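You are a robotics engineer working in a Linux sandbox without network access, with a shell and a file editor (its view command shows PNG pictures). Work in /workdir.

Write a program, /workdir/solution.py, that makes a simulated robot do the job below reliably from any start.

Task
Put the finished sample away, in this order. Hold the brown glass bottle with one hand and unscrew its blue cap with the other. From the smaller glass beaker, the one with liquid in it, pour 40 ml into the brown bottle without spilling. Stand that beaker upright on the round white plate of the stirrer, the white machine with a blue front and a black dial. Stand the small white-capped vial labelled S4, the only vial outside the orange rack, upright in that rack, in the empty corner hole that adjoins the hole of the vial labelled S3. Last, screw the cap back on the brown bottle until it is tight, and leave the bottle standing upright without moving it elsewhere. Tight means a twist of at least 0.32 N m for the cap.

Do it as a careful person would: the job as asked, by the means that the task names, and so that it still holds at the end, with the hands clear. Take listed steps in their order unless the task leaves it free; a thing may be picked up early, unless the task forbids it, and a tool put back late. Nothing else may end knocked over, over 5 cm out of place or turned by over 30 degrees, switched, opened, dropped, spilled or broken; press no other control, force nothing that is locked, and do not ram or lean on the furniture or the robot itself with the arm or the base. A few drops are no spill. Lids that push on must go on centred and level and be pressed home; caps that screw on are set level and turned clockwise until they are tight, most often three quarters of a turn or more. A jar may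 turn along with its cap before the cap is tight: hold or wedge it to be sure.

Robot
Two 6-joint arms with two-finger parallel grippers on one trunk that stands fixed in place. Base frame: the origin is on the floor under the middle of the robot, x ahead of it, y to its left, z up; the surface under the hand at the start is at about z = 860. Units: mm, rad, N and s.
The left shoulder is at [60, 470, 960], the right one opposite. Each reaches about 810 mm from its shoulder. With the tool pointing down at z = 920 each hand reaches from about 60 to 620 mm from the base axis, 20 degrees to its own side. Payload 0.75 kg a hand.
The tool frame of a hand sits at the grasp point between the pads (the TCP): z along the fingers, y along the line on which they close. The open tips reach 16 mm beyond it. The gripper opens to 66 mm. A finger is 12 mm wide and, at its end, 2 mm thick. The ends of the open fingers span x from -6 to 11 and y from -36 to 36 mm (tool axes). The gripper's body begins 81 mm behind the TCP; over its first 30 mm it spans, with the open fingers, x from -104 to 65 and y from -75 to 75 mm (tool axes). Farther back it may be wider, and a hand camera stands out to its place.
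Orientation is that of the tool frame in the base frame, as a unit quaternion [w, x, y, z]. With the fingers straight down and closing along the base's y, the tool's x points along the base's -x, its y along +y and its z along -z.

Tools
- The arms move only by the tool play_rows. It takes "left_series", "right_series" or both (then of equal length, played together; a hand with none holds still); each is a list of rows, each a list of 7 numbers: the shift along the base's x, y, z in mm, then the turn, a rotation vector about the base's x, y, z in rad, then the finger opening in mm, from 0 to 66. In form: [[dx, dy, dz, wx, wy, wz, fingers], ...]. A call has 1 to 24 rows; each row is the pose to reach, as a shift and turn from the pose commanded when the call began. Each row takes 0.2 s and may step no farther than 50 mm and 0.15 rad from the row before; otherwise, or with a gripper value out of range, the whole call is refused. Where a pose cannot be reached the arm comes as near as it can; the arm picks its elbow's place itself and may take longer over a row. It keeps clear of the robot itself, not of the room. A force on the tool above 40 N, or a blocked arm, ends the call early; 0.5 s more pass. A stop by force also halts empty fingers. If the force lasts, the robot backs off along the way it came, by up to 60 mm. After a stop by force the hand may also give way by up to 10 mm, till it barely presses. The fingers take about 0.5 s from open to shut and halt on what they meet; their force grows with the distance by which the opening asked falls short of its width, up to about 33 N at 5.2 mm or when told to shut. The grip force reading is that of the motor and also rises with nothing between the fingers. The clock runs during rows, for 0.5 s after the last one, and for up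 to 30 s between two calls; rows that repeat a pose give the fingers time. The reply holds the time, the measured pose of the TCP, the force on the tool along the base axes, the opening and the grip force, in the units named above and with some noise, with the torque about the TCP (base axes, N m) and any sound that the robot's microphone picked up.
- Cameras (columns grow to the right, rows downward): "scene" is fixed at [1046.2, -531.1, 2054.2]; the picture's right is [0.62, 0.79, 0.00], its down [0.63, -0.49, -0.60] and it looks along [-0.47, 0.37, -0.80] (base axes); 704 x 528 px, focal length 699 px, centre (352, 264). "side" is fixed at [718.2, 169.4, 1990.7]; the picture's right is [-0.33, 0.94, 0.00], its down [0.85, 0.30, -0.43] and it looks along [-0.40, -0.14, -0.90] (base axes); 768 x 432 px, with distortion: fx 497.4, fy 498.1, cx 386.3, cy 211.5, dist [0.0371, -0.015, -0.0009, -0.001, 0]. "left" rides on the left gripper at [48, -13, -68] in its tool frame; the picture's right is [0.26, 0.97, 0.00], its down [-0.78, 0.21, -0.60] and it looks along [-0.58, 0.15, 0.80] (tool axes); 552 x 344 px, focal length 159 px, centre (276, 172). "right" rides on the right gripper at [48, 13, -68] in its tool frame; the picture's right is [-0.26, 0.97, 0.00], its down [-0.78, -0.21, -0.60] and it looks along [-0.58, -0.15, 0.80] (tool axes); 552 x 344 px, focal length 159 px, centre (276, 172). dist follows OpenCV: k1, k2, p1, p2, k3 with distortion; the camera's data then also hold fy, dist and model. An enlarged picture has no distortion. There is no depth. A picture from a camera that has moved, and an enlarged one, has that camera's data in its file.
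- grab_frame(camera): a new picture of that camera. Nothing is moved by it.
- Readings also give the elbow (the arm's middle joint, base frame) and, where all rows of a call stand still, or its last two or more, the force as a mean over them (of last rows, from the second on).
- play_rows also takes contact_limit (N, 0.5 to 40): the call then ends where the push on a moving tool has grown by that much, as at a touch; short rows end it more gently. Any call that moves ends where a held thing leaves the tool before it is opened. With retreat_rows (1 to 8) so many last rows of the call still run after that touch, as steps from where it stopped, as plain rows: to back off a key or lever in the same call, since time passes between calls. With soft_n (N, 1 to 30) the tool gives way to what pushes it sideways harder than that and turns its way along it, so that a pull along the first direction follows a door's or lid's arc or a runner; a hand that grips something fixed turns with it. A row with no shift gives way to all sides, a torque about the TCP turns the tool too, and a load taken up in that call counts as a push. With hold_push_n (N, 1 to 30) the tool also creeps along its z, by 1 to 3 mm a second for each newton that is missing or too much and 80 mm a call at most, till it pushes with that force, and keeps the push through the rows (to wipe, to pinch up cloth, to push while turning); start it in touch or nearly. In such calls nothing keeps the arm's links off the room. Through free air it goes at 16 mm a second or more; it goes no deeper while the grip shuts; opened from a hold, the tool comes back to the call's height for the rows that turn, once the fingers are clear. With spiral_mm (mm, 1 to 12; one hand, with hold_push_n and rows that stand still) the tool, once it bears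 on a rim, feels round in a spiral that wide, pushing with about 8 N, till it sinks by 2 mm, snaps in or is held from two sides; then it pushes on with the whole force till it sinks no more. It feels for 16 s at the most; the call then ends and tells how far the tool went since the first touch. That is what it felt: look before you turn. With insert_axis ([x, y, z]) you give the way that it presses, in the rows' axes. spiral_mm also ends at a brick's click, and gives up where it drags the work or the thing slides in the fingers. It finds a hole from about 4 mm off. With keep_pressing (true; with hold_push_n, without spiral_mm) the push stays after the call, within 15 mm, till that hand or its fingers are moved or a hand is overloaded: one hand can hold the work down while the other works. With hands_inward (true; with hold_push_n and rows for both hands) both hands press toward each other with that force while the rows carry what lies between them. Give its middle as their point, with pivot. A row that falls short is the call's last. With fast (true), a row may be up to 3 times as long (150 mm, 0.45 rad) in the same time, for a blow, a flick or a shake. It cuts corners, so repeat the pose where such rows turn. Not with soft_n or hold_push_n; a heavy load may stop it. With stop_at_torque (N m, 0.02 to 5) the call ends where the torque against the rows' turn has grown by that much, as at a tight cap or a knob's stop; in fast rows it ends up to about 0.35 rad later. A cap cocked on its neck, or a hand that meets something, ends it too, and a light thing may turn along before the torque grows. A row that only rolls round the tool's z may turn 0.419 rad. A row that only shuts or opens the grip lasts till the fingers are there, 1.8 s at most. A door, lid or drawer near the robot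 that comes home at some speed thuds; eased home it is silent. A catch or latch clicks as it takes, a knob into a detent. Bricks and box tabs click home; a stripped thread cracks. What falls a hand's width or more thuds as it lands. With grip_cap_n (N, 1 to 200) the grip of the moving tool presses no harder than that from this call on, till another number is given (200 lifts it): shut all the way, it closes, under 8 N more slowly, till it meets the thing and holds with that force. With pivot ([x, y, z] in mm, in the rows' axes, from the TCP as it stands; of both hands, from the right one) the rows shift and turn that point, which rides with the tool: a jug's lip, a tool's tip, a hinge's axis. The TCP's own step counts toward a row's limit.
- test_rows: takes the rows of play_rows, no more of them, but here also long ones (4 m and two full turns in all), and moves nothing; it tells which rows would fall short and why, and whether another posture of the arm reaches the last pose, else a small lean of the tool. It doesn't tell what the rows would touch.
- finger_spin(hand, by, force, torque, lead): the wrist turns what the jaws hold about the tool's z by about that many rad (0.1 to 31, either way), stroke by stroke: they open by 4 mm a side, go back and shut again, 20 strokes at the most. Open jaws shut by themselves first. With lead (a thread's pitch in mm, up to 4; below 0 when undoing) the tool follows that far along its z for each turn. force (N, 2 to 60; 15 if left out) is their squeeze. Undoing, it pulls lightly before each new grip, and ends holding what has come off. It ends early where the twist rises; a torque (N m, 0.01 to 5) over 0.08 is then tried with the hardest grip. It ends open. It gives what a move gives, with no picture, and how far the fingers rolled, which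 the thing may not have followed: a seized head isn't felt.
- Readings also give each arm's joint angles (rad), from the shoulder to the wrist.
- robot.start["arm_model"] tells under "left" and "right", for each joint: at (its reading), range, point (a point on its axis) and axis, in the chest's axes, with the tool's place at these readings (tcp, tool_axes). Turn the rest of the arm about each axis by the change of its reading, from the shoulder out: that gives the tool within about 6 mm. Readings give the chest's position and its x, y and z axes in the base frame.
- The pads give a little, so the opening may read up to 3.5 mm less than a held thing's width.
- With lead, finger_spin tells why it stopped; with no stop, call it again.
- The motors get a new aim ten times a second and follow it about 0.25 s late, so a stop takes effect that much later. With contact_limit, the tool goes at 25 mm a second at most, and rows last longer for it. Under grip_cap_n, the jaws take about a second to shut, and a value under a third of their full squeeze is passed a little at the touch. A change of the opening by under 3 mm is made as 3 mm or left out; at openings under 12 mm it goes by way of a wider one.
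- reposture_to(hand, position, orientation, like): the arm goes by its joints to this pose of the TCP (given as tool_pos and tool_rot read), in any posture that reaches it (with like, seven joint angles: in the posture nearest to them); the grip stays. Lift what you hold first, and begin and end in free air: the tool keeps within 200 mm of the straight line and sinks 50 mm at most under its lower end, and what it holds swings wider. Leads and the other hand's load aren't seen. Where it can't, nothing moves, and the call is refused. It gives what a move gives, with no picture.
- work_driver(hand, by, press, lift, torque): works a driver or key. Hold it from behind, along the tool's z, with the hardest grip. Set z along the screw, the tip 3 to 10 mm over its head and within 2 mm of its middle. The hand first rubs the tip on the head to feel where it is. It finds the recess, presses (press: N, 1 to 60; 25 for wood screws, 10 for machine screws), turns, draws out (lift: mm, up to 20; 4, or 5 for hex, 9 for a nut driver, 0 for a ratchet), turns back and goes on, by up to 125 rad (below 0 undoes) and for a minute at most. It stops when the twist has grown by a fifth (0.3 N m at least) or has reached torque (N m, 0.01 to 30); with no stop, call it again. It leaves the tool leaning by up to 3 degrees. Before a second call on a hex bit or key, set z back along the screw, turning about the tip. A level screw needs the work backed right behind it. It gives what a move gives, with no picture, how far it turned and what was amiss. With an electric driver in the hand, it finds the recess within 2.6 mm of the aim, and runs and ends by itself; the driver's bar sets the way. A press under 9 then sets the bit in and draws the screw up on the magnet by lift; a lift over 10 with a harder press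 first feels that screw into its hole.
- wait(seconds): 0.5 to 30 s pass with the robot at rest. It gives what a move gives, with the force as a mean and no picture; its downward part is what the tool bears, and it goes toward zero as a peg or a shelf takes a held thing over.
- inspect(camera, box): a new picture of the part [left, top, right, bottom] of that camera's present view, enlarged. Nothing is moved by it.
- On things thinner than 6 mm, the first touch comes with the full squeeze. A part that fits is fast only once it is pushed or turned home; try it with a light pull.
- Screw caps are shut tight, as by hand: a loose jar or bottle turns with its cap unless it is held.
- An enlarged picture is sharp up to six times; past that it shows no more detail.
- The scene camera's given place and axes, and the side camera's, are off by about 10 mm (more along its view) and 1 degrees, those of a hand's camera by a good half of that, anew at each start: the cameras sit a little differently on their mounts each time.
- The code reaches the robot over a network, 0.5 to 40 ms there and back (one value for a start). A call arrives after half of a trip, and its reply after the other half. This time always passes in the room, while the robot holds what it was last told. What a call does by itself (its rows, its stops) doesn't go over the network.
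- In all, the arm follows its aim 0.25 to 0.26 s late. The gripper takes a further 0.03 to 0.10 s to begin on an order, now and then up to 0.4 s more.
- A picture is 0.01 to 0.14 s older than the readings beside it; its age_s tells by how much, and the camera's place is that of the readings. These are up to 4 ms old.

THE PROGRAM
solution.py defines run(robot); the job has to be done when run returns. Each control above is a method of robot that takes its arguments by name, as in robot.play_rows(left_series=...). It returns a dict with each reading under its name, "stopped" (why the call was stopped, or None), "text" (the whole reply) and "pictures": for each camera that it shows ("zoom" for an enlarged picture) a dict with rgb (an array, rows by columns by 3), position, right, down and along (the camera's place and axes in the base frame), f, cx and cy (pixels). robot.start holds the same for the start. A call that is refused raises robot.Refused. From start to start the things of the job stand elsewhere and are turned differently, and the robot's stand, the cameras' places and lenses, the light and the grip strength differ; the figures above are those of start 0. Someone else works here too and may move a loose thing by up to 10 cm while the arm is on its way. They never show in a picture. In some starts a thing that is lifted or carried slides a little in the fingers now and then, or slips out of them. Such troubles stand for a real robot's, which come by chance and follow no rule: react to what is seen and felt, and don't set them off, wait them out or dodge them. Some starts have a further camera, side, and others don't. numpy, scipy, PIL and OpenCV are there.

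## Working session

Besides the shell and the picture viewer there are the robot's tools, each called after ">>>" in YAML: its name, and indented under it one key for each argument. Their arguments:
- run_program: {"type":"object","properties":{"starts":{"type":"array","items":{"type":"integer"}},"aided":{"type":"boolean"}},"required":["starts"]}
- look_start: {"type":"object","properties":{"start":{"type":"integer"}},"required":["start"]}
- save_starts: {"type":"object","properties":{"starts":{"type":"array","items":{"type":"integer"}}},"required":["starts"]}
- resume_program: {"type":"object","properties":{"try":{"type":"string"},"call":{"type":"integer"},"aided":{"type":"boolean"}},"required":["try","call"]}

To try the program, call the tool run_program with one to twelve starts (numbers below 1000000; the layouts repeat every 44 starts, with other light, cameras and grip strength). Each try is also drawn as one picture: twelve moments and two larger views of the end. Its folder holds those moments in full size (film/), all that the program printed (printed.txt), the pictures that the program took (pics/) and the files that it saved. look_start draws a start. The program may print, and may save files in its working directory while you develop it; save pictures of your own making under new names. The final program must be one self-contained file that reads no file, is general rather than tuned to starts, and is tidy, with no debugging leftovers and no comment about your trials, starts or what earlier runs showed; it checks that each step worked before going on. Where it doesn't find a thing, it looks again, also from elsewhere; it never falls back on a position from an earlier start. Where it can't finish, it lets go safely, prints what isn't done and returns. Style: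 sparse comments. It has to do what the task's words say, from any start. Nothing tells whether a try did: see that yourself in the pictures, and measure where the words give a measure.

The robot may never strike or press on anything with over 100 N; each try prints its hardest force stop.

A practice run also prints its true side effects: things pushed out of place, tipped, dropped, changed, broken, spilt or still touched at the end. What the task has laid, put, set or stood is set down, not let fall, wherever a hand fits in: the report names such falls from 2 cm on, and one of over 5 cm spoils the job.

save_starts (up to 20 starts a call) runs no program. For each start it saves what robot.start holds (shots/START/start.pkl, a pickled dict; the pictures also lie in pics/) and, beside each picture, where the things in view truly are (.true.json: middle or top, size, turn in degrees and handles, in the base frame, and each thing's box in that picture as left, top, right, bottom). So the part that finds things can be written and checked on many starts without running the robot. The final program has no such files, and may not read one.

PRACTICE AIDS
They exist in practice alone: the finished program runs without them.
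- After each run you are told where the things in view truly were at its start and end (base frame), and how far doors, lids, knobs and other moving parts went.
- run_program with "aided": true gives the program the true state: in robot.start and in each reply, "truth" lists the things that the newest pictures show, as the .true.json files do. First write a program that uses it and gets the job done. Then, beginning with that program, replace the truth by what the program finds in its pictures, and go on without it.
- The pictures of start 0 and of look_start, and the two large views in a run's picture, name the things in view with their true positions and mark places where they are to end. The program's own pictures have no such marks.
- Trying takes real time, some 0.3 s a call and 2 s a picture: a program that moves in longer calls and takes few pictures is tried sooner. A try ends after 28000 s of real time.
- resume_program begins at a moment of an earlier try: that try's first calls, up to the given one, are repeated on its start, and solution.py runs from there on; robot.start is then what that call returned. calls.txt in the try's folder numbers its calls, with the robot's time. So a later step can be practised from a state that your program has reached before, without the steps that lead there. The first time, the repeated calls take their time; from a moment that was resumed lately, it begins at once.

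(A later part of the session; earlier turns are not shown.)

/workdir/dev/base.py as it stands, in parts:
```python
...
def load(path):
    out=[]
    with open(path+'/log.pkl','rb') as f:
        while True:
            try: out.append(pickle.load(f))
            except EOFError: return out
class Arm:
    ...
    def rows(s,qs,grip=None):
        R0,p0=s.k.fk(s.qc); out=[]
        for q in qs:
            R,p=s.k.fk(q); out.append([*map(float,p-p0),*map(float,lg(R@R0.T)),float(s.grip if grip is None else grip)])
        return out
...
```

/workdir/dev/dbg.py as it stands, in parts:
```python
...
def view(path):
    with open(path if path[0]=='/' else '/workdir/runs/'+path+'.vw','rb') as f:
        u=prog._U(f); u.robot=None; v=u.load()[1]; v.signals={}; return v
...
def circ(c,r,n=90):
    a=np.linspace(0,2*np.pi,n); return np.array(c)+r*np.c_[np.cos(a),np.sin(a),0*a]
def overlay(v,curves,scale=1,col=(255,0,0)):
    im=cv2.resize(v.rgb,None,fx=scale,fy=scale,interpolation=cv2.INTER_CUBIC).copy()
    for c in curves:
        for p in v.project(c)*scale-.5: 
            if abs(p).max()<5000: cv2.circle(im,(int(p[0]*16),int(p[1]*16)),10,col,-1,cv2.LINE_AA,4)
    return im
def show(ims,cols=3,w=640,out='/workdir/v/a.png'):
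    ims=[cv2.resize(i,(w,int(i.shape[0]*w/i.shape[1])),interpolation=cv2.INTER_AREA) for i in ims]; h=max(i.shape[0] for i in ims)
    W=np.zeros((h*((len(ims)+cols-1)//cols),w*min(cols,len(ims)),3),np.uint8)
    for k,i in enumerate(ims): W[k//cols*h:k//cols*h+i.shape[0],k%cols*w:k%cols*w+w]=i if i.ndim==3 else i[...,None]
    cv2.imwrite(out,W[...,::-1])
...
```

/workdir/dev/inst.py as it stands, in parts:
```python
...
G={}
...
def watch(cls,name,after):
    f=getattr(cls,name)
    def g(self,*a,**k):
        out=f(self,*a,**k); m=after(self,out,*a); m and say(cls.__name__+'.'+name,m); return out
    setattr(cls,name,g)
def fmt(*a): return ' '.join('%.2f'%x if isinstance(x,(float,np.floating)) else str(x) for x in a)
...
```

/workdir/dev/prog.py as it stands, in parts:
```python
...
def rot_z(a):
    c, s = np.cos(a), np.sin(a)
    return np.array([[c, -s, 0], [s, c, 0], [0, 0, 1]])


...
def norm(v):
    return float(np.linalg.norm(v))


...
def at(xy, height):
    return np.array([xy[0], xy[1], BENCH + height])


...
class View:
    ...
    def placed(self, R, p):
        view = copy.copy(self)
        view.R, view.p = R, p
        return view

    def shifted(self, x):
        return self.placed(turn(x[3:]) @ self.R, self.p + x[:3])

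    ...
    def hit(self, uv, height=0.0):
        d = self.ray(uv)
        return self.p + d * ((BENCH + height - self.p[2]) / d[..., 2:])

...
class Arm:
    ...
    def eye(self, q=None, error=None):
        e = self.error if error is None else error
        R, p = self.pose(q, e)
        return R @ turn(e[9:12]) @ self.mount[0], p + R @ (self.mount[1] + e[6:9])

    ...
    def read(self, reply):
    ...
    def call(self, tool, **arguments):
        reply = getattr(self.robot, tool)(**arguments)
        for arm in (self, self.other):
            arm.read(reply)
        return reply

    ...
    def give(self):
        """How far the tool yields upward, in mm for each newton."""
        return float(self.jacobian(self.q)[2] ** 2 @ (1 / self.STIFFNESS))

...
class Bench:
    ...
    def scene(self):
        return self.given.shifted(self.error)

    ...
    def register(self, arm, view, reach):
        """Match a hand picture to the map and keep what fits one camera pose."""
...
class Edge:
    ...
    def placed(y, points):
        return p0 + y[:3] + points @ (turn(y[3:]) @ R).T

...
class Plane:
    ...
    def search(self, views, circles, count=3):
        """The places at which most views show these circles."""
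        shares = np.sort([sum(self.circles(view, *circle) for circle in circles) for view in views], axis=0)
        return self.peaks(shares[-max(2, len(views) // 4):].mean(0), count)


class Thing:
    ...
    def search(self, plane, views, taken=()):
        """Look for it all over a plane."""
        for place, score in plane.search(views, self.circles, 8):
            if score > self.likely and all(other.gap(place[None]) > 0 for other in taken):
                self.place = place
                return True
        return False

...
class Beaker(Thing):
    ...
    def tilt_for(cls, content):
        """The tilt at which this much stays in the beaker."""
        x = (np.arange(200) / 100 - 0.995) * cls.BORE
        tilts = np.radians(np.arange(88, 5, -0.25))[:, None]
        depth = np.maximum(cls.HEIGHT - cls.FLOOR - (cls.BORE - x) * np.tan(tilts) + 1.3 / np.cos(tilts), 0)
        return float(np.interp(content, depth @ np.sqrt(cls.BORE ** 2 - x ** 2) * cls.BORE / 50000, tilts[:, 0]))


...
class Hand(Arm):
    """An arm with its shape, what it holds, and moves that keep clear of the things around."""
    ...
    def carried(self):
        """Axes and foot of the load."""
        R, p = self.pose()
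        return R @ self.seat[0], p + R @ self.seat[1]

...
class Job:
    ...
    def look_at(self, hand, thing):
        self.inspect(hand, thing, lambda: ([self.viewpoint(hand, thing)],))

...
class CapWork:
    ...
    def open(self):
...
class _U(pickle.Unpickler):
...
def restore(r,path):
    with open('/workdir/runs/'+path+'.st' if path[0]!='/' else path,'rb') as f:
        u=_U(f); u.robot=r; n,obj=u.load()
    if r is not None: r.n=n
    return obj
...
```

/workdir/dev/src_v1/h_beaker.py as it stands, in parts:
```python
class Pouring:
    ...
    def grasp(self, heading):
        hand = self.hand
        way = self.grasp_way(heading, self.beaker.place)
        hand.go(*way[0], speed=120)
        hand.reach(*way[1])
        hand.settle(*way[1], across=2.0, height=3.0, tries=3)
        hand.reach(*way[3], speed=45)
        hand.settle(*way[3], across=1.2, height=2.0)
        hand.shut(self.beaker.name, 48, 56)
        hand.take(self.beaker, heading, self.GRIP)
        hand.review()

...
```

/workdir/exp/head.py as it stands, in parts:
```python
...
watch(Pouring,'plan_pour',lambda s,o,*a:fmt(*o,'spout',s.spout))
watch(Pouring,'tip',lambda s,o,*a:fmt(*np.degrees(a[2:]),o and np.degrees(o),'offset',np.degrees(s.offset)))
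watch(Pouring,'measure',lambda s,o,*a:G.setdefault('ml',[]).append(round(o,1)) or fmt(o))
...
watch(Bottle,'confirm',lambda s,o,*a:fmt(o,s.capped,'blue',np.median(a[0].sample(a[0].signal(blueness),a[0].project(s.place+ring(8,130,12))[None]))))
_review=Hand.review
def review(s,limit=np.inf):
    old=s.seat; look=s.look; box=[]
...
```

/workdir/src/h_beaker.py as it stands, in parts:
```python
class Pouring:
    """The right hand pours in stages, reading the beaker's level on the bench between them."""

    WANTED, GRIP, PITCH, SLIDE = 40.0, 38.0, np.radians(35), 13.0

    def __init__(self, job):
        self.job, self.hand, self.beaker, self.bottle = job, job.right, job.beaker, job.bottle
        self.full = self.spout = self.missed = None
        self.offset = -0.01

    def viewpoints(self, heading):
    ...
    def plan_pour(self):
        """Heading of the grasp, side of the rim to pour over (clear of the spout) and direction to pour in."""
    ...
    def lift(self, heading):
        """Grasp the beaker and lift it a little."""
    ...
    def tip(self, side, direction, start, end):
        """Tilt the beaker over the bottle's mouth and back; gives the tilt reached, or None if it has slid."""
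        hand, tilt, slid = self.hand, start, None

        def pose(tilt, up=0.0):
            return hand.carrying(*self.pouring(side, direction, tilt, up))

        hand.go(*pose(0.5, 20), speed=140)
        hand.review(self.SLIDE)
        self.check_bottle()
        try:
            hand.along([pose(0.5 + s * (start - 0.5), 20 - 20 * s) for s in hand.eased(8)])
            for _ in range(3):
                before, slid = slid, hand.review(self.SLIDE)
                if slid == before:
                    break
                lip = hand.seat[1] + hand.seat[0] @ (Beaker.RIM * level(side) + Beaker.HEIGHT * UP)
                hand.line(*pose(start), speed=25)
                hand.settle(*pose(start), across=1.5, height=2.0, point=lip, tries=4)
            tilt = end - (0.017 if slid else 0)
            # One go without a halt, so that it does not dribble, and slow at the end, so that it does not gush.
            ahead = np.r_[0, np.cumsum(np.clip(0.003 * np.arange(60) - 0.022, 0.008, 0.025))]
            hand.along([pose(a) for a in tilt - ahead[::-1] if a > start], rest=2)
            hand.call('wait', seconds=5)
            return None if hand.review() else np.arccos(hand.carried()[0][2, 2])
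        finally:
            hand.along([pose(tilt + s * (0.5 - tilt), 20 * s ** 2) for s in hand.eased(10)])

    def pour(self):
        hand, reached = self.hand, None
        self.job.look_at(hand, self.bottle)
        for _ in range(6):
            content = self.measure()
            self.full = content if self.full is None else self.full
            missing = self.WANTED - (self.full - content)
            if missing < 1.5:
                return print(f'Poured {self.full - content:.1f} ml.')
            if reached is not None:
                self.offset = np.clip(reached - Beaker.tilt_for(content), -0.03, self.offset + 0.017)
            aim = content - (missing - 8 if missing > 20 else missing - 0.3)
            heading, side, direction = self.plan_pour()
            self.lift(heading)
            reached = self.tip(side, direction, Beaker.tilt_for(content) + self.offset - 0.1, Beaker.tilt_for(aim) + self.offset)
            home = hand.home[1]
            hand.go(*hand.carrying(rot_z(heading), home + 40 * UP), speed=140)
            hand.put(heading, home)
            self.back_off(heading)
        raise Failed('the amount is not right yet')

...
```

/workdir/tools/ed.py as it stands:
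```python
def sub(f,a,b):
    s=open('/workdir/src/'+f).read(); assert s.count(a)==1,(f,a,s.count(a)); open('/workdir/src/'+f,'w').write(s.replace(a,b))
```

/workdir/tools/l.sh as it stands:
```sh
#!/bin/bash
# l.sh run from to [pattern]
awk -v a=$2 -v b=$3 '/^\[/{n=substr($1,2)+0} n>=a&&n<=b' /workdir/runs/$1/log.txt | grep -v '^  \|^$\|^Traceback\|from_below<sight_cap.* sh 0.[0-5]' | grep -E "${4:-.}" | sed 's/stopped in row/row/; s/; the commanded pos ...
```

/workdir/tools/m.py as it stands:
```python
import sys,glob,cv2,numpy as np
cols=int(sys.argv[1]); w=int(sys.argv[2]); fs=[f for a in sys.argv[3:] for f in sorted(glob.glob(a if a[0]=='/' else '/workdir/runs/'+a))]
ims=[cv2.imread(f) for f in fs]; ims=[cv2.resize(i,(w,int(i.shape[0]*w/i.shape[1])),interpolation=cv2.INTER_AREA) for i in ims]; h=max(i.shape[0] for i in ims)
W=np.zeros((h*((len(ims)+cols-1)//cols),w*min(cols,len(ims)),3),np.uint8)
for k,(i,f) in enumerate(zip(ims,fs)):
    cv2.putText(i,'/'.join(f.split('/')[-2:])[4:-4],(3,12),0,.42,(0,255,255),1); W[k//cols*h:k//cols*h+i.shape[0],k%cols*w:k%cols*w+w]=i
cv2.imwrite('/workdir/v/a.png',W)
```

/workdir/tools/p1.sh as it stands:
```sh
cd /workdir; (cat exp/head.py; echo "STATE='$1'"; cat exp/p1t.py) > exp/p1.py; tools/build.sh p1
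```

```bash
cd /workdir; PYTHONPATH=tools python3 - <<'E'
from ed import sub
sub('h_beaker.py', '''"""Tilt the beaker over the bottle's mouth and back; gives the tilt reached, or None if it has slid."""''', '''"""Tilt the beaker over the bottle's mouth and back, a little less far if it has slid."""''')
sub('h_beaker.py', """            hand.call('wait', seconds=5)
            return None if hand.review() else np.arccos(hand.carried()[0][2, 2])
""", """            hand.call('wait', seconds=5)
""")
sub('h_beaker.py', "tilt = end - (0.017 if slid else 0)", "tilt = end - (0.02 if slid else 0)")
sub('h_beaker.py', """        hand, reached = self.hand, None
        self.job.look_at(hand, self.bottle)
        for _ in range(6):
""", """        hand = self.hand
        self.job.look_at(hand, self.bottle)
        for further in (0, 0, 1, 2, 3, 4):
""")
sub('h_beaker.py', """            if missing < 1.5:
                return print(f'Poured {self.full - content:.1f} ml.')
            if reached is not None:
                self.offset = np.clip(reached - Beaker.tilt_for(content), -0.03, self.offset + 0.017)
            aim = content - (missing - 8 if missing > 20 else missing - 0.3)
            heading, side, direction = self.plan_pour()
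            self.lift(heading)
            reached = self.tip(side, direction, Beaker.tilt_for(content) + self.offset - 0.1, Beaker.tilt_for(aim) + self.offset)
""", """            if missing < (2.0 if further else 1.5):
                return print(f'Poured {self.full - content:.1f} ml.')
            # A long stream draws more after it than the tilt alone would give.
            end = Beaker.tilt_for(content - missing) - 0.0037 * np.sqrt(missing) + 0.006 * further
            heading, side, direction = self.plan_pour()
            self.lift(heading)
            self.tip(side, direction, Beaker.tilt_for(content) - 0.11, end)
""")
sub('h_beaker.py', """        self.offset = -0.01
""", "")
sub('h_beaker.py', '''"""The right hand pours in stages, reading the beaker's level on the bench between them."""''', '''"""The right hand pours, reads the beaker's level on the bench and tops up what is missing."""''')
for f in ('exp/f1.py','exp/head.py'):
    s=open(f).read()
    s=s.replace("fmt(*np.degrees(a[2:]),o and np.degrees(o),'offset',np.degrees(s.offset))","fmt(*np.degrees(a[2:]),G.get('tilt',0.))")
    s=s.replace("_review=Hand.review\n","watch(Hand,'call',lambda s,o,*a:a[0]=='wait' and s.load and (G.update(tilt=np.degrees(np.arccos(s.carried()[0][2,2]))) or s.review()*0))\n_review=Hand.review\n") if False else s
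    s=s.replace("_review=Hand.review\n","watch(Hand,'call',lambda s,o,*a:a[0]=='wait' and s.load and G.update(tilt=np.degrees(np.arccos(s.carried()[0][2,2]))))\n_review=Hand.review\n")
    open(f,'w').write(s)
E
tools/build.sh f1; sed -n '/def tip/,/def carry_to_plate/p' src/h_beaker.py; tools/l.sh 045_start10 120 215 | cut -c1-170 | grep -v "Beaker.content" | head -50
```

```text
    def tip(self, side, direction, start, end):
        """Tilt the beaker over the bottle's mouth and back, a little less far if it has slid."""
        hand, tilt, slid = self.hand, start, None

        def pose(tilt, up=0.0):
            return hand.carrying(*self.pouring(side, direction, tilt, up))

        hand.go(*pose(0.5, 20), speed=140)
        hand.review(self.SLIDE)
        self.check_bottle()
        try:
            hand.along([pose(0.5 + s * (start - 0.5), 20 - 20 * s) for s in hand.eased(8)])
            for _ in range(3):
                before, slid = slid, hand.review(self.SLIDE)
                if slid == before:
                    break
                lip = hand.seat[1] + hand.seat[0] @ (Beaker.RIM * level(side) + Beaker.HEIGHT * UP)
                hand.line(*pose(start), speed=25)
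                hand.settle(*pose(start), across=1.5, height=2.0, point=lip, tries=4)
            tilt = end - (0.02 if slid else 0)
            # One go without a halt, so that it does not dribble, and slow at the end, so that it does not gush.
            ahead = np.r_[0, np.cumsum(np.clip(0.003 * np.arange(60) - 0.022, 0.008, 0.025))]
            hand.along([pose(a) for a in tilt - ahead[::-1] if a > start], rest=2)
            hand.call('wait', seconds=5)
        finally:
            hand.along([pose(tilt + s * (0.5 - tilt), 20 * s ** 2) for s in hand.eased(10)])

    def pour(self):
        hand = self.hand
        self.job.look_at(hand, self.bottle)
        for further in (0, 0, 1, 2, 3, 4):
            content = self.measure()
            self.full = content if self.full is None else self.full
            missing = self.WANTED - (self.full - content)
            if missing < (2.0 if further else 1.5):
                return print(f'Poured {self.full - content:.1f} ml.')
            # A long stream draws more after it than the tilt alone would give.
            end = Beaker.tilt_for(content - missing) - 0.0037 * np.sqrt(missing) + 0.006 * further
            heading, side, direction = self.plan_pour()
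            self.lift(heading)
            self.tip(side, direction, Beaker.tilt_for(content) - 0.11, end)
            home = hand.home[1]
            hand.go(*hand.carrying(rot_z(heading), home + 40 * UP), speed=140)
            hand.put(heading, home)
            self.back_off(heading)
        raise Failed('the amount is not right yet')

    def carry_to_plate(self):
[126 t272] fit Bottle confirm<confirm<g sh 0.68 [308.5 -107.8 0.3] moved [1.3 -0.1 0.3] tilt0.0 err [-8.5 0.2 0.3]
[126 t272] Bottle.confirm True False blue -31.59
[126 t272] ===== 2 pour
[128 t273] fit Bottle confirm<confirm<g sh 0.69 [308.5 -107.5 0.4] moved [-0. 0.3 0.4] tilt0.0 err [-8.5 0.5 0.4]
[128 t273] Bottle.confirm True False blue -33.62
[131 t277] fit Beaker confirm<inspect<measure sh 0.74 [407.3 -246.5 -0.7] moved [0.8 1. -0.7] tilt0.0 err [-7.7 0.5 -0.7]
[133 t279] fit Beaker confirm<inspect<measure sh 0.76 [406. -248.1 2. ] moved [-1.3 -1.7 2. ] tilt0.0 err [-9. -1.1 2. ]
[134 t279] fit Beaker confirm<measure<g sh 0.77 [405.2 -246.6 0.7] moved [-0.7 1.5 0.7] tilt0.0 err [-9.8 0.4 0.7]
[134 t279] fit Beaker confirm<measure<g sh 0.75 [407.3 -246.5 -0.7] moved [2. 0.2 -0.7] tilt0.0 err [-7.7 0.5 -0.7]
[134 t279] fit Beaker confirm<measure<g sh 0.76 [406. -248.1 2. ] moved [-1.3 -1.7 2. ] tilt0.0 err [-9. -1.1 2. ]
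[134 t279] Pouring.measure 56.12
[134 t279] Pouring.plan_pour 0.57 0.00 0.97 spout 2.01
[137 t284] fit Beaker confirm<lift<pour sh 0.66 [402.3 -240.7 1.5] moved [-3.7 7.4 1.5] tilt0.0 err [-12.7 6.3 1.5]
[142 t293] shut right small beaker 52.40 [402.6 -240.8 39. ]
[144 t295] review Beaker lift<pour same err [-11.6 -1. 1.5] tilt 0.08 0
[148 t302] review Beaker tip<g same err [-9.4 -2.4 2.3] tilt 26.19 26
[149 t302] fit Bottle check_bottle<tip<g sh 0.09 [306.8 -110.3 0.1] moved [-1.7 -2.8 -0.3] tilt0.0 err [2.8 46.7 -0.9]
[150 t302] fit Bottle check_bottle<tip<g sh 0.08 [310.3 -112.7 0.3] moved [1.8 -5.2 -0. ] tilt0.0 err [6.3 44.3 -0.7]
[150 t302] Traceback (most recent call last):
<run_path>.Failed: the bottle is not seen under the beaker
[158 t314] review Beaker put<set_aside same err [-14. 3.5 2.5] tilt 0.56 1
[166 t329] ease put 14.41 [-5.2 -3.3 5.7] T-0.11 [403.9 -239.7 1.2]
[177 t346] fit Bottle confirm<confirm<g sh 0.13 [314.1 -106.4 -0.9] moved [5.6 1.1 -0.9] tilt0.0 err [11.1 52.6 -0.9]
[177 t346] Bottle.confirm False False blue -10.80
[184 t354] Job.search brown bottle [291.5 -157.5 860. ]
[186 t357] fit Bottle confirm<confirm<g sh 0.64 [294.9 -158.5 0.4] moved [3.5 -1. 0.4] tilt0.0 err [-8.1 0.5 0.4]
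[186 t357] Bottle.confirm True False blue -30.10
[190 t362] fit Beaker confirm<inspect<measure sh 0.65 [405.9 -236.1 -0.6] moved [2. 3.6 -0.6] tilt0.0 err [-8.1 -0.1 -0.6]
[192 t365] fit Beaker confirm<inspect<measure sh 0.79 [404.3 -237.5 2.1] moved [-1.6 -1.4 2.1] tilt0.0 err [-9.7 -1.5 2.1]
[193 t365] fit Beaker confirm<measure<g sh 0.74 [403.9 -236.1 0.7] moved [-0.4 1.4 0.7] tilt0.0 err [-10.1 -0.1 0.7]
[193 t365] fit Beaker confirm<measure<g sh 0.65 [405.9 -236.1 -0.6] moved [2. 0. -0.6] tilt0.0 err [-8.1 -0.1 -0.6]
[193 t365] fit Beaker confirm<measure<g sh 0.79 [404.3 -237.5 2.1] moved [-1.6 -1.4 2.1] tilt0.0 err [-9.7 -1.5 2.1]
[193 t365] Pouring.measure 56.20
[193 t365] Pouring.plan_pour 0.59 0.00 0.92 spout 2.09
[196 t370] fit Beaker confirm<lift<pour sh 0.29 [409.2 -233.9 0.4] moved [4.9 3.6 0.4] tilt0.0 err [-4.8 2.1 0.4]
[196 t370] Traceback (most recent call last):
<run_path>.Failed: the beaker is no longer where it was
[204 t382] fit Bottle confirm<confirm<g sh 0.62 [294.8 -158.5 0.4] moved [-0.1 0. 0.4] tilt0.0 err [-8.2 0.5 0.4]
[204 t382] Bottle.confirm True False blue -31.59
[208 t387] fit Beaker confirm<inspect<measure sh 0.67 [406.1 -236.2 -0.8] moved [1.8 1.3 -0.8] tilt0.0 err [-7.9 -0.2 -0.8]
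[210 t389] fit Beaker confirm<inspect<measure sh 0.76 [404.8 -237.6 1.9] moved [-1.3 -1.4 1.9] tilt0.0 err [-9.2 -1.6 1.9]
[211 t389] fit Beaker confirm<measure<g sh 0.74 [403.9 -236.1 0.7] moved [-0.9 1.5 0.7] tilt0.0 err [-10.1 -0.1 0.7]
[211 t389] fit Beaker confirm<measure<g sh 0.68 [406.1 -236.2 -0.8] moved [2.1 -0.1 -0.8] tilt0.0 err [-7.9 -0.2 -0.8]
[211 t389] fit Beaker confirm<measure<g sh 0.76 [404.8 -237.6 1.9] moved [-1.3 -1.4 1.9] tilt0.0 err [-9.2 -1.6 1.9]
[211 t389] Pouring.measure 56.18
[211 t389] Pouring.plan_pour 0.59 0.00 0.92 spout 2.09
[214 t394] fit Beaker confirm<lift<pour sh 0.66 [400.8 -230.9 1.5] moved [-4. 6.8 1.5] tilt0.0 err [-13.2 5.1 1.5]
```

```bash
cd /workdir; cat > dev/qs.py <<'E'
import pickle,sys,glob,re,numpy as np
np.set_printoptions(precision=2,suppress=True,linewidth=200)
pat=sys.argv[2]
for d in sorted(glob.glob('runs/'+sys.argv[1])):
    f=open(d+'/log.pkl','rb'); Q={}; last=None
    while True:
        try: e=pickle.load(f)
        except EOFError: break
        if 'right_joint angles' in e['out']: last=e['out']
        Q[e['n']]=last
    ref=None; rows=[]
    for l in open(d+'/log.txt'):
        m=re.search(r'err \[([^\]]*)\]',l)
        if not m or 'Beaker' not in l: continue
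        err=np.array(m.group(1).split(),float); n=int(l[1:].split()[0])
        if 'confirm<inspect' in l: ref=err
        if re.search(pat,l):
            q=np.array(Q[n]['right_joint angles'])[[4,5]]
            rows.append('%s(%.1f,%.2f):%+.0f,%+.0f'%(l.split()[4][:3] if 'review' in l else 'see',q[0],q[1],*(err-ref)[:2]))
    print(d[9:],' '.join(rows[:7]))
E
python3 dev/qs.py '04[5]_*' 'confirm<lift|review'; python3 dev/qs.py '034_*' 'confirm<lift|review'
```

```text
start10 see(-0.0,-0.23):-4,+7 lif(0.1,-0.21):-3,+0 tip(-0.0,0.86):-0,-1 put(0.1,-0.18):-5,+5 see(0.0,-0.24):+5,+4 see(0.0,-0.24):-4,+7 lif(0.1,-0.21):-0,+2
start15 see(-0.1,-0.21):-2,+6 lif(0.0,-0.20):+2,+1 tip(0.3,0.98):+3,+1 tip(-0.2,1.30):+2,+1 tip(-0.2,1.30):+3,+1 tip(-0.4,1.66):+4,+1 put(0.1,-0.20):+1,+3
start163 see(0.0,-0.21):+0,+0 lif(0.0,-0.18):+0,+0 tip(0.4,1.06):-2,-0 tip(-0.1,1.15):-1,-0 tip(-0.1,1.16):-1,-0 tip(-0.5,1.35):-2,+0 put(0.0,-0.18):+0,-0
start17 see(1.5,0.84):+4,+2 lif(1.6,0.64):+2,+2 tip(-0.1,0.91):+2,+1 tip(-0.2,1.40):+1,+1 tip(-0.2,1.40):+2,+0 tip(-0.2,1.83):+2,+0 put(-1.5,-0.61):+2,+1
start21 see(-0.0,-0.21):+2,+0 lif(-0.0,-0.18):+1,+1 tip(0.4,1.11):+0,+0 tip(-0.0,1.31):+0,-0 tip(-0.1,1.32):-0,-0 tip(-0.3,1.61):+0,-0 put(0.0,-0.18):+1,+2
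start23 see(-1.4,0.81):+1,+0 lif(-1.5,0.62):+0,+1 tip(0.0,0.92):+2,+2 tip(0.0,1.43):+3,+1 tip(0.0,1.55):+2,+2 tip(0.0,1.99):+3,+2 put(-1.3,0.58):-0,+1
start4 see(-0.0,-0.19):+2,+0 lif(-0.0,-0.17):+0,+0 tip(0.4,1.33):-2,+1 tip(-0.0,1.38):-1,+1 tip(-0.0,1.38):-1,+0 tip(-0.4,1.54):-1,+0 put(-0.0,-0.16):+0,+0
start8 see(-0.0,-0.16):+0,+0 lif(-0.0,-0.14):-0,+1 tip(-0.0,0.94):+0,-1 tip(-0.0,1.43):+0,-0 tip(-0.0,1.43):+0,-0 tip(-0.0,1.87):+0,-0 put(-0.1,-0.14):+0,+1
start143 see(-0.1,-0.21):+2,+0 lif(-0.0,-0.18):+2,+1 tip(-0.5,1.32):-0,-1 tip(-0.1,1.20):-0,+1 tip(0.1,1.20):-1,+0 tip(0.2,1.21):-0,+0 tip(0.3,1.22):-1,+1
start145 see(-0.0,-0.17):+6,-4 lif(-0.2,-0.09):+1,+1 tip(0.5,1.43):-1,+0 tip(0.0,1.32):-1,+0 tip(-0.1,1.31):-1,+0 tip(-0.2,1.31):-0,+0 tip(-0.3,1.31):-1,+0
start146 see(0.0,-0.18):+2,+1 lif(-0.1,-0.12):+1,+0 tip(-0.4,1.18):-0,+0 tip(0.1,1.19):-1,+1 tip(0.2,1.21):-0,+1 tip(0.3,1.25):+0,+1 tip(0.4,1.28):+0,+0
start148 see(-0.0,-0.21):+2,+2 lif(-0.1,-0.16):+2,+0 tip(-0.3,0.97):+2,+0 tip(0.2,1.18):+2,+1 tip(0.3,1.29):+2,+1 tip(0.4,1.36):+2,+1 tip(0.5,1.41):+1,+1
start150 see(-0.0,-0.20):-2,-1 lif(-0.0,-0.19):-2,-1 tip(0.5,1.36):-3,-3 tip(0.0,1.26):-4,-2 tip(-0.1,1.24):-5,-2 tip(-0.2,1.25):-5,-2 tip(-0.3,1.25):-5,-1
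start163 see(0.0,-0.21):+1,+0 lif(0.1,-0.19):+1,+0 tip(0.4,1.04):-1,+0 put(0.1,-0.13):+0,-0 see(0.0,-0.20):+1,+1 lif(0.1,-0.18):+1,+0 tip(0.4,1.05):-1,+1
start22 see(0.0,0.01):-2,+6 lif(0.2,-0.10):-2,+4 tip(-0.1,0.96):-0,+1 tip(-0.1,1.43):-1,+1 tip(-0.2,1.59):+0,+2 tip(-0.2,1.72):+0,+2 tip(-0.2,1.81):+1,+2
start88 see(-1.0,-0.33):+2,+2 lif(-0.9,-0.29):+3,+1 tip(-0.0,0.89):+3,+0 tip(-0.0,1.36):+2,-0 tip(-0.0,1.51):+1,-0 tip(-0.0,1.62):+2,-0 tip(-0.0,1.71):+1,-0
```

```bash
cd /workdir; cat > dev/drift.py <<'E'
import pickle,sys,glob,re,numpy as np
from scipy.spatial.transform import Rotation as Ro
np.set_printoptions(precision=1,suppress=True,linewidth=200)
for d in sorted(glob.glob('runs/'+sys.argv[1])):
    f=open(d+'/log.pkl','rb'); last=None; mount={}; rows=[]; allv=[]
    def pose(o,s):
        w,x,y,z=o[s+'_tool_rot']; return Ro.from_quat([x,y,z,w]).as_matrix(),np.array(o[s+'_tool_pos'])
    while True:
        try: e=pickle.load(f)
        except EOFError: break
        o=e['out']
        if 'right_joint angles' in o: last=o; lastcall=e
        if e['call']=='start':
            for s in ('left','right'):
                R,p=pose(o,s); mount[s]=R.T@(np.array(o['pictures'][s]['position'])-p)
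        if e['call']=='inspect' and e['kw']['camera']!='scene':
            s=e['kw']['camera']; R,p=pose(last,s); dv=np.array(o['pictures']['zoom']['position'])-(p+R@mount[s]); allv.append(np.linalg.norm(dv))
            if np.linalg.norm(dv)>2: rows.append('%d%s%s'%(e['n'],s[0],dv))
    print(d[9:],'median %.1f'%np.median(allv),' '.join(rows))
E
python3 dev/drift.py '045_*'
```

```text
start10 median 0.4 
start15 median 0.5 
start163 median 0.6 
start17 median 0.7 402l[ 0.9 -1.2  1.4] 408l[ 0.8 -1.3  1.5]
start21 median 0.5 
start23 median 0.5 
start4 median 0.5 
start8 median 0.4 
```

```bash
cd /workdir; ls runs/045_start10/f13[37]* runs/045_start10/f196* runs/045_start10/f214*; python3 tools/m.py 3 460 '045_start10/f137*.jpg' '045_start10/f196*.jpg' '045_start10/f214*.jpg'; python3 - <<'E'
import pickle,numpy as np
np.set_printoptions(precision=3,suppress=True,linewidth=200)
f=open('/workdir/runs/045_start10/log.pkl','rb')
while True:
    try: e=pickle.load(f)
    except EOFError: break
    if 133<=e['n']<=160 and 'right_joint angles' in e['out']:
        o=e['out']; print(e['n'],o['t'],len(e['kw'].get('right_series',[])),np.array(o['right_joint angles'])[[0,1,3,4,5,6]],o['right_ft_force'],o['right_ft_torque'])
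    if e['n'] in (137,158,196,214): print(e['n'],{k:v for k,v in e['out']['pictures']['zoom'].items() if k in('age_s',)}, e['out']['text'][-200:])
E
```

```text
runs/045_start10/f133_8_Beaker.jpg
runs/045_start10/f133_8_Beaker.vw
runs/045_start10/f137_12_Beaker.jpg
runs/045_start10/f137_12_Beaker.vw
runs/045_start10/f196_22_Beaker.jpg
runs/045_start10/f196_22_Beaker.vw
runs/045_start10/f214_29_Beaker.jpg
runs/045_start10/f214_29_Beaker.vw
135 281.7 8 [ 0.567 -0.44   2.524  0.017  0.049  0.016] [12.3, 8.5, 1.1] [-0.3, 0.35, 0.05]
136 283.7 7 [ 0.574 -0.26   2.632 -0.03  -0.229  0.084] [-0.9, 1.4, 10.0] [-0.25, 0.41, -0.05]
137 {'age_s': 0.028} 2.71 times; it has an f, cx and cy of its own
138 285.5 6 [ 0.606 -0.12   2.616  0.072 -0.36   0.002] [-8.2, -8.6, 5.6] [-0.26, 0.38, 0.07]
139 287.8 9 [ 0.613  0.051  2.471  0.082 -0.391 -0.01 ] [-8.8, -8.1, 5.0] [-0.15, 0.14, 0.05]
140 289.8 7 [ 0.613  0.051  2.47   0.082 -0.391 -0.012] [-4.3, -0.3, -2.0] [0.23, -0.38, -0.12]
141 291.7 7 [ 0.607  0.049  2.47   0.084 -0.38  -0.01 ] [-1.6, -2.6, -2.1] [0.07, -0.22, 0.05]
142 293.1 3 [ 0.606  0.049  2.468  0.063 -0.38   0.002] [-2.4, 0.4, 0.3] [0.21, -0.25, -0.03]
143 295.0 7 [ 0.606 -0.077  2.428  0.15  -0.213 -0.082] [0.0, 2.5, -14.1] [0.26, -0.31, -0.12]
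145 297.2 6 [ 0.6   -0.22   2.328 -0.009  0.031  0.072] [1.2, 1.8, -13.3] [0.2, -0.37, 0.06]
146 300.0 11 [ 0.976 -0.171  1.745 -0.026  1.068  0.066] [-5.7, -11.3, -9.9] [0.38, -0.14, 0.05]
147 301.9 7 [ 0.976 -0.171  1.908 -0.01   0.859  0.058] [4.9, 7.4, 24.4] [-0.36, 0.27, -0.01]
151 303.7 0 [ 0.976 -0.171  1.908 -0.01   0.857  0.058] [3.2, 5.8, 22.9] [-0.33, 0.28, -0.04]
152 304.4 0 [ 0.977 -0.171  1.909 -0.01   0.857  0.058] [3.3, 6.1, 23.1] [-0.4, 0.3, -0.09]
153 306.2 6 [ 0.976 -0.173  1.824 -0.01   0.979  0.056] [-0.1, 0.0, -11.0] [0.44, -0.17, 0.03]
154 307.1 2 [ 0.974 -0.175  1.801 -0.01   1.007  0.056] [1.0, 2.1, -10.6] [0.35, -0.2, -0.01]
155 308.9 6 [ 0.972 -0.164  1.593 -0.01   1.206  0.058] [-7.0, -11.0, -11.2] [0.39, -0.19, 0.04]
156 311.9 12 [ 0.606 -0.25   2.306 -0.188  0.091  0.251] [12.0, 9.6, 0.0] [-0.32, 0.36, -0.07]
157 313.8 7 [ 0.597 -0.106  2.416  0.133 -0.18  -0.077] [1.2, 1.0, 7.9] [-0.2, 0.43, 0.01]
158 {'age_s': 0.041} 1.00 times; it has an f, cx and cy of its own
159 316.2 7 [ 0.604  0.007  2.459  0.077 -0.326 -0.007] [3.2, 1.6, 8.0] [-0.24, 0.39, 0.02]
160 318.2 7 [ 0.607  0.014  2.459  0.087 -0.326 -0.014] [-1.1, -3.3, 6.5] [-0.29, 0.38, 0.08]
196 {'age_s': 0.046} 2.75 times; it has an f, cx and cy of its own
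214 {'age_s': 0.022} 2.75 times; it has an f, cx and cy of its own
```

View /workdir/v/a.png

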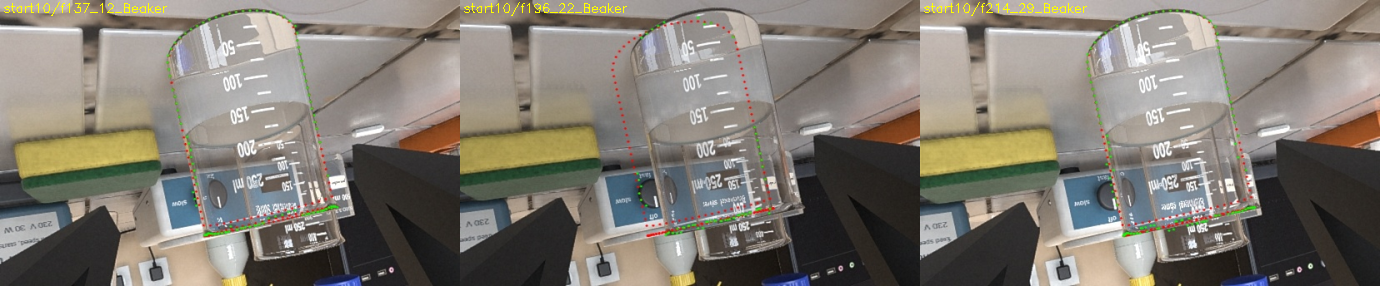

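```bash
cd /workdir/dev; cat dbg.py; cat > reg.py <<'E'
from dbg import *
import glob
np.set_printoptions(precision=1,suppress=True,linewidth=200)
run=sys.argv[1]; k,(job,*_)=restore(None,run+'/s2'); b=job.bench; arm=job.right
print('err',np.degrees(arm.error[:6]),np.degrees(arm.error[12:]))
for f in sorted(glob.glob('/workdir/runs/%s/%s.vw'%(run,sys.argv[2])))[:int(sys.argv[3])]:
    u=_U(open(f,'rb')); u.robot=None; v=u.load()[1]
    if not hasattr(v,'q'): continue
    n=len(b.sightings)
    if not b.register(arm,v,30): print(f[-20:],'no',np.round(v.q,2).tolist()); continue
    _,_,pixels,uv,w=b.sightings.pop(); places=b.scene().hit(pixels)
    def mis(view): return np.einsum('nij,nj->ni',w,(view.hit(uv)-places)[:,:2]).ravel()
    sp=np.array([20,20,20,.07,.07,.07]); x=least_squares(lambda y:np.r_[mis(v.shifted(y))*2,y/sp],np.zeros(6),x_scale=sp).x
    d=least_squares(lambda y:np.r_[mis(v.placed(*arm.eye(v.q+y)))*2,y/0.02],np.zeros(6),x_scale=0.02).x
    H=rot_z(v.q[0]).T
    print(f[-20:-3],len(uv),np.round(v.q,2).tolist(),'shift(r,t,z)',H@x[:3],'turn',np.degrees(H@x[3:]),'joints',np.degrees(d))
E
python3 reg.py 045_start10 'f*Beaker' 22
```

```text
import sys; sys.path.insert(0,'/workdir/dev')
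from prog import *
import prog, glob
def view(path):
    with open(path if path[0]=='/' else '/workdir/runs/'+path+'.vw','rb') as f:
        u=prog._U(f); u.robot=None; v=u.load()[1]; v.signals={}; return v
def logs(run):
    out=[]
    with open('/workdir/runs/'+run+'/log.pkl','rb') as f:
        while True:
            try: out.append(pickle.load(f))
            except EOFError: return out
def circ(c,r,n=90):
    a=np.linspace(0,2*np.pi,n); return np.array(c)+r*np.c_[np.cos(a),np.sin(a),0*a]
def overlay(v,curves,scale=1,col=(255,0,0)):
    im=cv2.resize(v.rgb,None,fx=scale,fy=scale,interpolation=cv2.INTER_CUBIC).copy()
    for c in curves:
        for p in v.project(c)*scale-.5: 
            if abs(p).max()<5000: cv2.circle(im,(int(p[0]*16),int(p[1]*16)),10,col,-1,cv2.LINE_AA,4)
    return im
def show(ims,cols=3,w=640,out='/workdir/v/a.png'):
    ims=[cv2.resize(i,(w,int(i.shape[0]*w/i.shape[1])),interpolation=cv2.INTER_AREA) for i in ims]; h=max(i.shape[0] for i in ims)
    W=np.zeros((h*((len(ims)+cols-1)//cols),w*min(cols,len(ims)),3),np.uint8)
    for k,i in enumerate(ims): W[k//cols*h:k//cols*h+i.shape[0],k%cols*w:k%cols*w+w]=i if i.ndim==3 else i[...,None]
    cv2.imwrite(out,W[...,::-1])
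DS=[2,3,5,11,13,14,16,19,25,31,35]
def data(s):
    b,L,R,D=restore(None,'020_start%d/data'%s); A={'left':L,'right':R}
    def fresh(v): v.signals={}; return v
    for a,v in D['cal']: fresh(v)
    D['views']=[fresh(v.placed(*A[a].eye(v.q))) for a,v in D['cal']]+[fresh(b.overview)]
    for k in ('ks','br','bl','rack','vial','label'):
        if k in D: fresh(D[k])
    for v in D['k']: fresh(v)
    return b,L,R,D
def drawfit(v,edges,p,R=np.eye(3),reach=1.5,scale=1.5):
    im=cv2.resize(v.rgb,None,fx=scale,fy=scale,interpolation=cv2.INTER_CUBIC).copy(); place=lambda c:p+c@R.T
    def dots(uv,col,r):
        for q in uv*scale-.5:
            if abs(q).max()<5000: cv2.circle(im,(int(q[0]*16),int(q[1]*16)),r,col,-1,cv2.LINE_AA,4)
    for e in edges:
        dots(v.project(place(e.points(lambda c:v.project(place(c))))),(255,0,0),14)
        dots(e.seek(v,place,reach)[1],(0,255,0),14)
    return im
err [-0.2 -0.2  0.1  0.8  2.8 -3.4] [ 0.   0.  -0.1]Traceback (most recent call last):
  File "/workdir/dev/reg.py", line 7, in <module>
    u=_U(open(f,'rb')); u.robot=None; v=u.load()[1]
      ^^
NameError: name '_U' is not defined. Did you mean: '_'?
```

```bash
cd /workdir/dev; sed -i "s/    u=_U(open(f,'rb')); u.robot=None; v=u.load()\[1\]/    v=view(f)/; s/def mis(view): return np.einsum('nij,nj->ni',w,(view.hit/def mis(vv): return np.einsum('nij,nj->ni',w,(vv.hit/" reg.py; python3 reg.py 045_start10 'f*Beaker' 24
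```

```text
err [-0.2 -0.2  0.1  0.8  2.8 -3.4] [ 0.   0.  -0.1]
t10/f131_7_Beaker.vw no [0.58, 0.15, 1.63, -0.01, 1.18, 0.06]
t10/f133_8_Beaker.vw no [0.57, -0.24, 2.25, -0.02, 0.52, 0.07]
10/f134_10_Beaker.vw no [0.58, 0.15, 1.63, -0.01, 1.18, 0.06]
10/f134_11_Beaker.vw no [0.57, -0.24, 2.25, -0.02, 0.52, 0.07]
10/f137_12_Beaker.vw no [0.57, -0.26, 2.63, -0.03, -0.23, 0.08]
t10/f144_r_Beaker.vw no [0.61, -0.08, 2.43, 0.15, -0.21, -0.08]
t10/f148_r_Beaker.vw no [0.98, -0.17, 1.91, -0.01, 0.86, 0.06]
t10/f158_r_Beaker.vw no [0.6, -0.11, 2.42, 0.13, -0.18, -0.08]
10/f190_17_Beaker.vw no [0.6, 0.16, 1.63, -0.02, 1.19, 0.07]
10/f192_18_Beaker.vw no [0.59, -0.24, 2.24, -0.01, 0.52, 0.06]
10/f193_20_Beaker.vw no [0.6, 0.16, 1.63, -0.02, 1.19, 0.07]
10/f193_21_Beaker.vw no [0.59, -0.24, 2.24, -0.01, 0.52, 0.06]
10/f196_22_Beaker.vw no [0.6, -0.24, 2.62, 0.01, -0.24, 0.04]
10/f208_24_Beaker.vw no [0.59, 0.17, 1.62, -0.02, 1.19, 0.06]
10/f210_25_Beaker.vw no [0.6, -0.23, 2.23, -0.02, 0.53, 0.07]
10/f211_27_Beaker.vw no [0.59, 0.17, 1.62, -0.02, 1.19, 0.06]
10/f211_28_Beaker.vw no [0.6, -0.23, 2.23, -0.02, 0.53, 0.07]
10/f214_29_Beaker.vw no [0.6, -0.25, 2.63, 0.01, -0.24, 0.04]
t10/f221_r_Beaker.vw no [0.62, -0.07, 2.41, 0.09, -0.22, -0.03]
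t10/f225_r_Beaker 8 [0.92, -0.32, 2.08, -0.0, 0.87, 0.05] shift(r,t,z) [ 0.9 -0.5  1.8] turn [0.1 0.2 0.2] joints [-0.1  0.2 -0.5  0.3  0.4 -0.4]
t10/f228_r_Beaker 13 [0.93, -0.06, 1.8, -0.02, 1.32, 0.06] shift(r,t,z) [ 0.8 -0.7 -3.4] turn [-0.4 -0.2 -0.1] joints [-0.1  0.4  0.1 -0.3 -0.4  0.1]
```

```bash
cd /workdir/dev; cat > reg2.py <<'E'
from dbg import *
np.set_printoptions(precision=1,suppress=True,linewidth=200)
run='045_start10'; k,(job,*_)=restore(None,run+'/s2'); arm=job.right
a,b=view(run+'/f144_r_Beaker'),view(run+'/f158_r_Beaker')
ims=[]
for v in (a,b,view(run+'/f137_12_Beaker')):
    cs=[circ(at((535-8.5,-160),94),34.8),circ(at((700-8.5,-170),70),67),circ(at((586-8.5,-209),34),3),circ(at((650-8.5,-45),163),12),circ(at((540-8.5,-490),0),35),circ(at((400-8.5,50),60),15)]
    g=job.bench; ims.append(overlay(v,cs,2))
show([i[::-1,::-1] for i in ims],2,900)
E
python3 reg2.py
```

```text
(no output)
```

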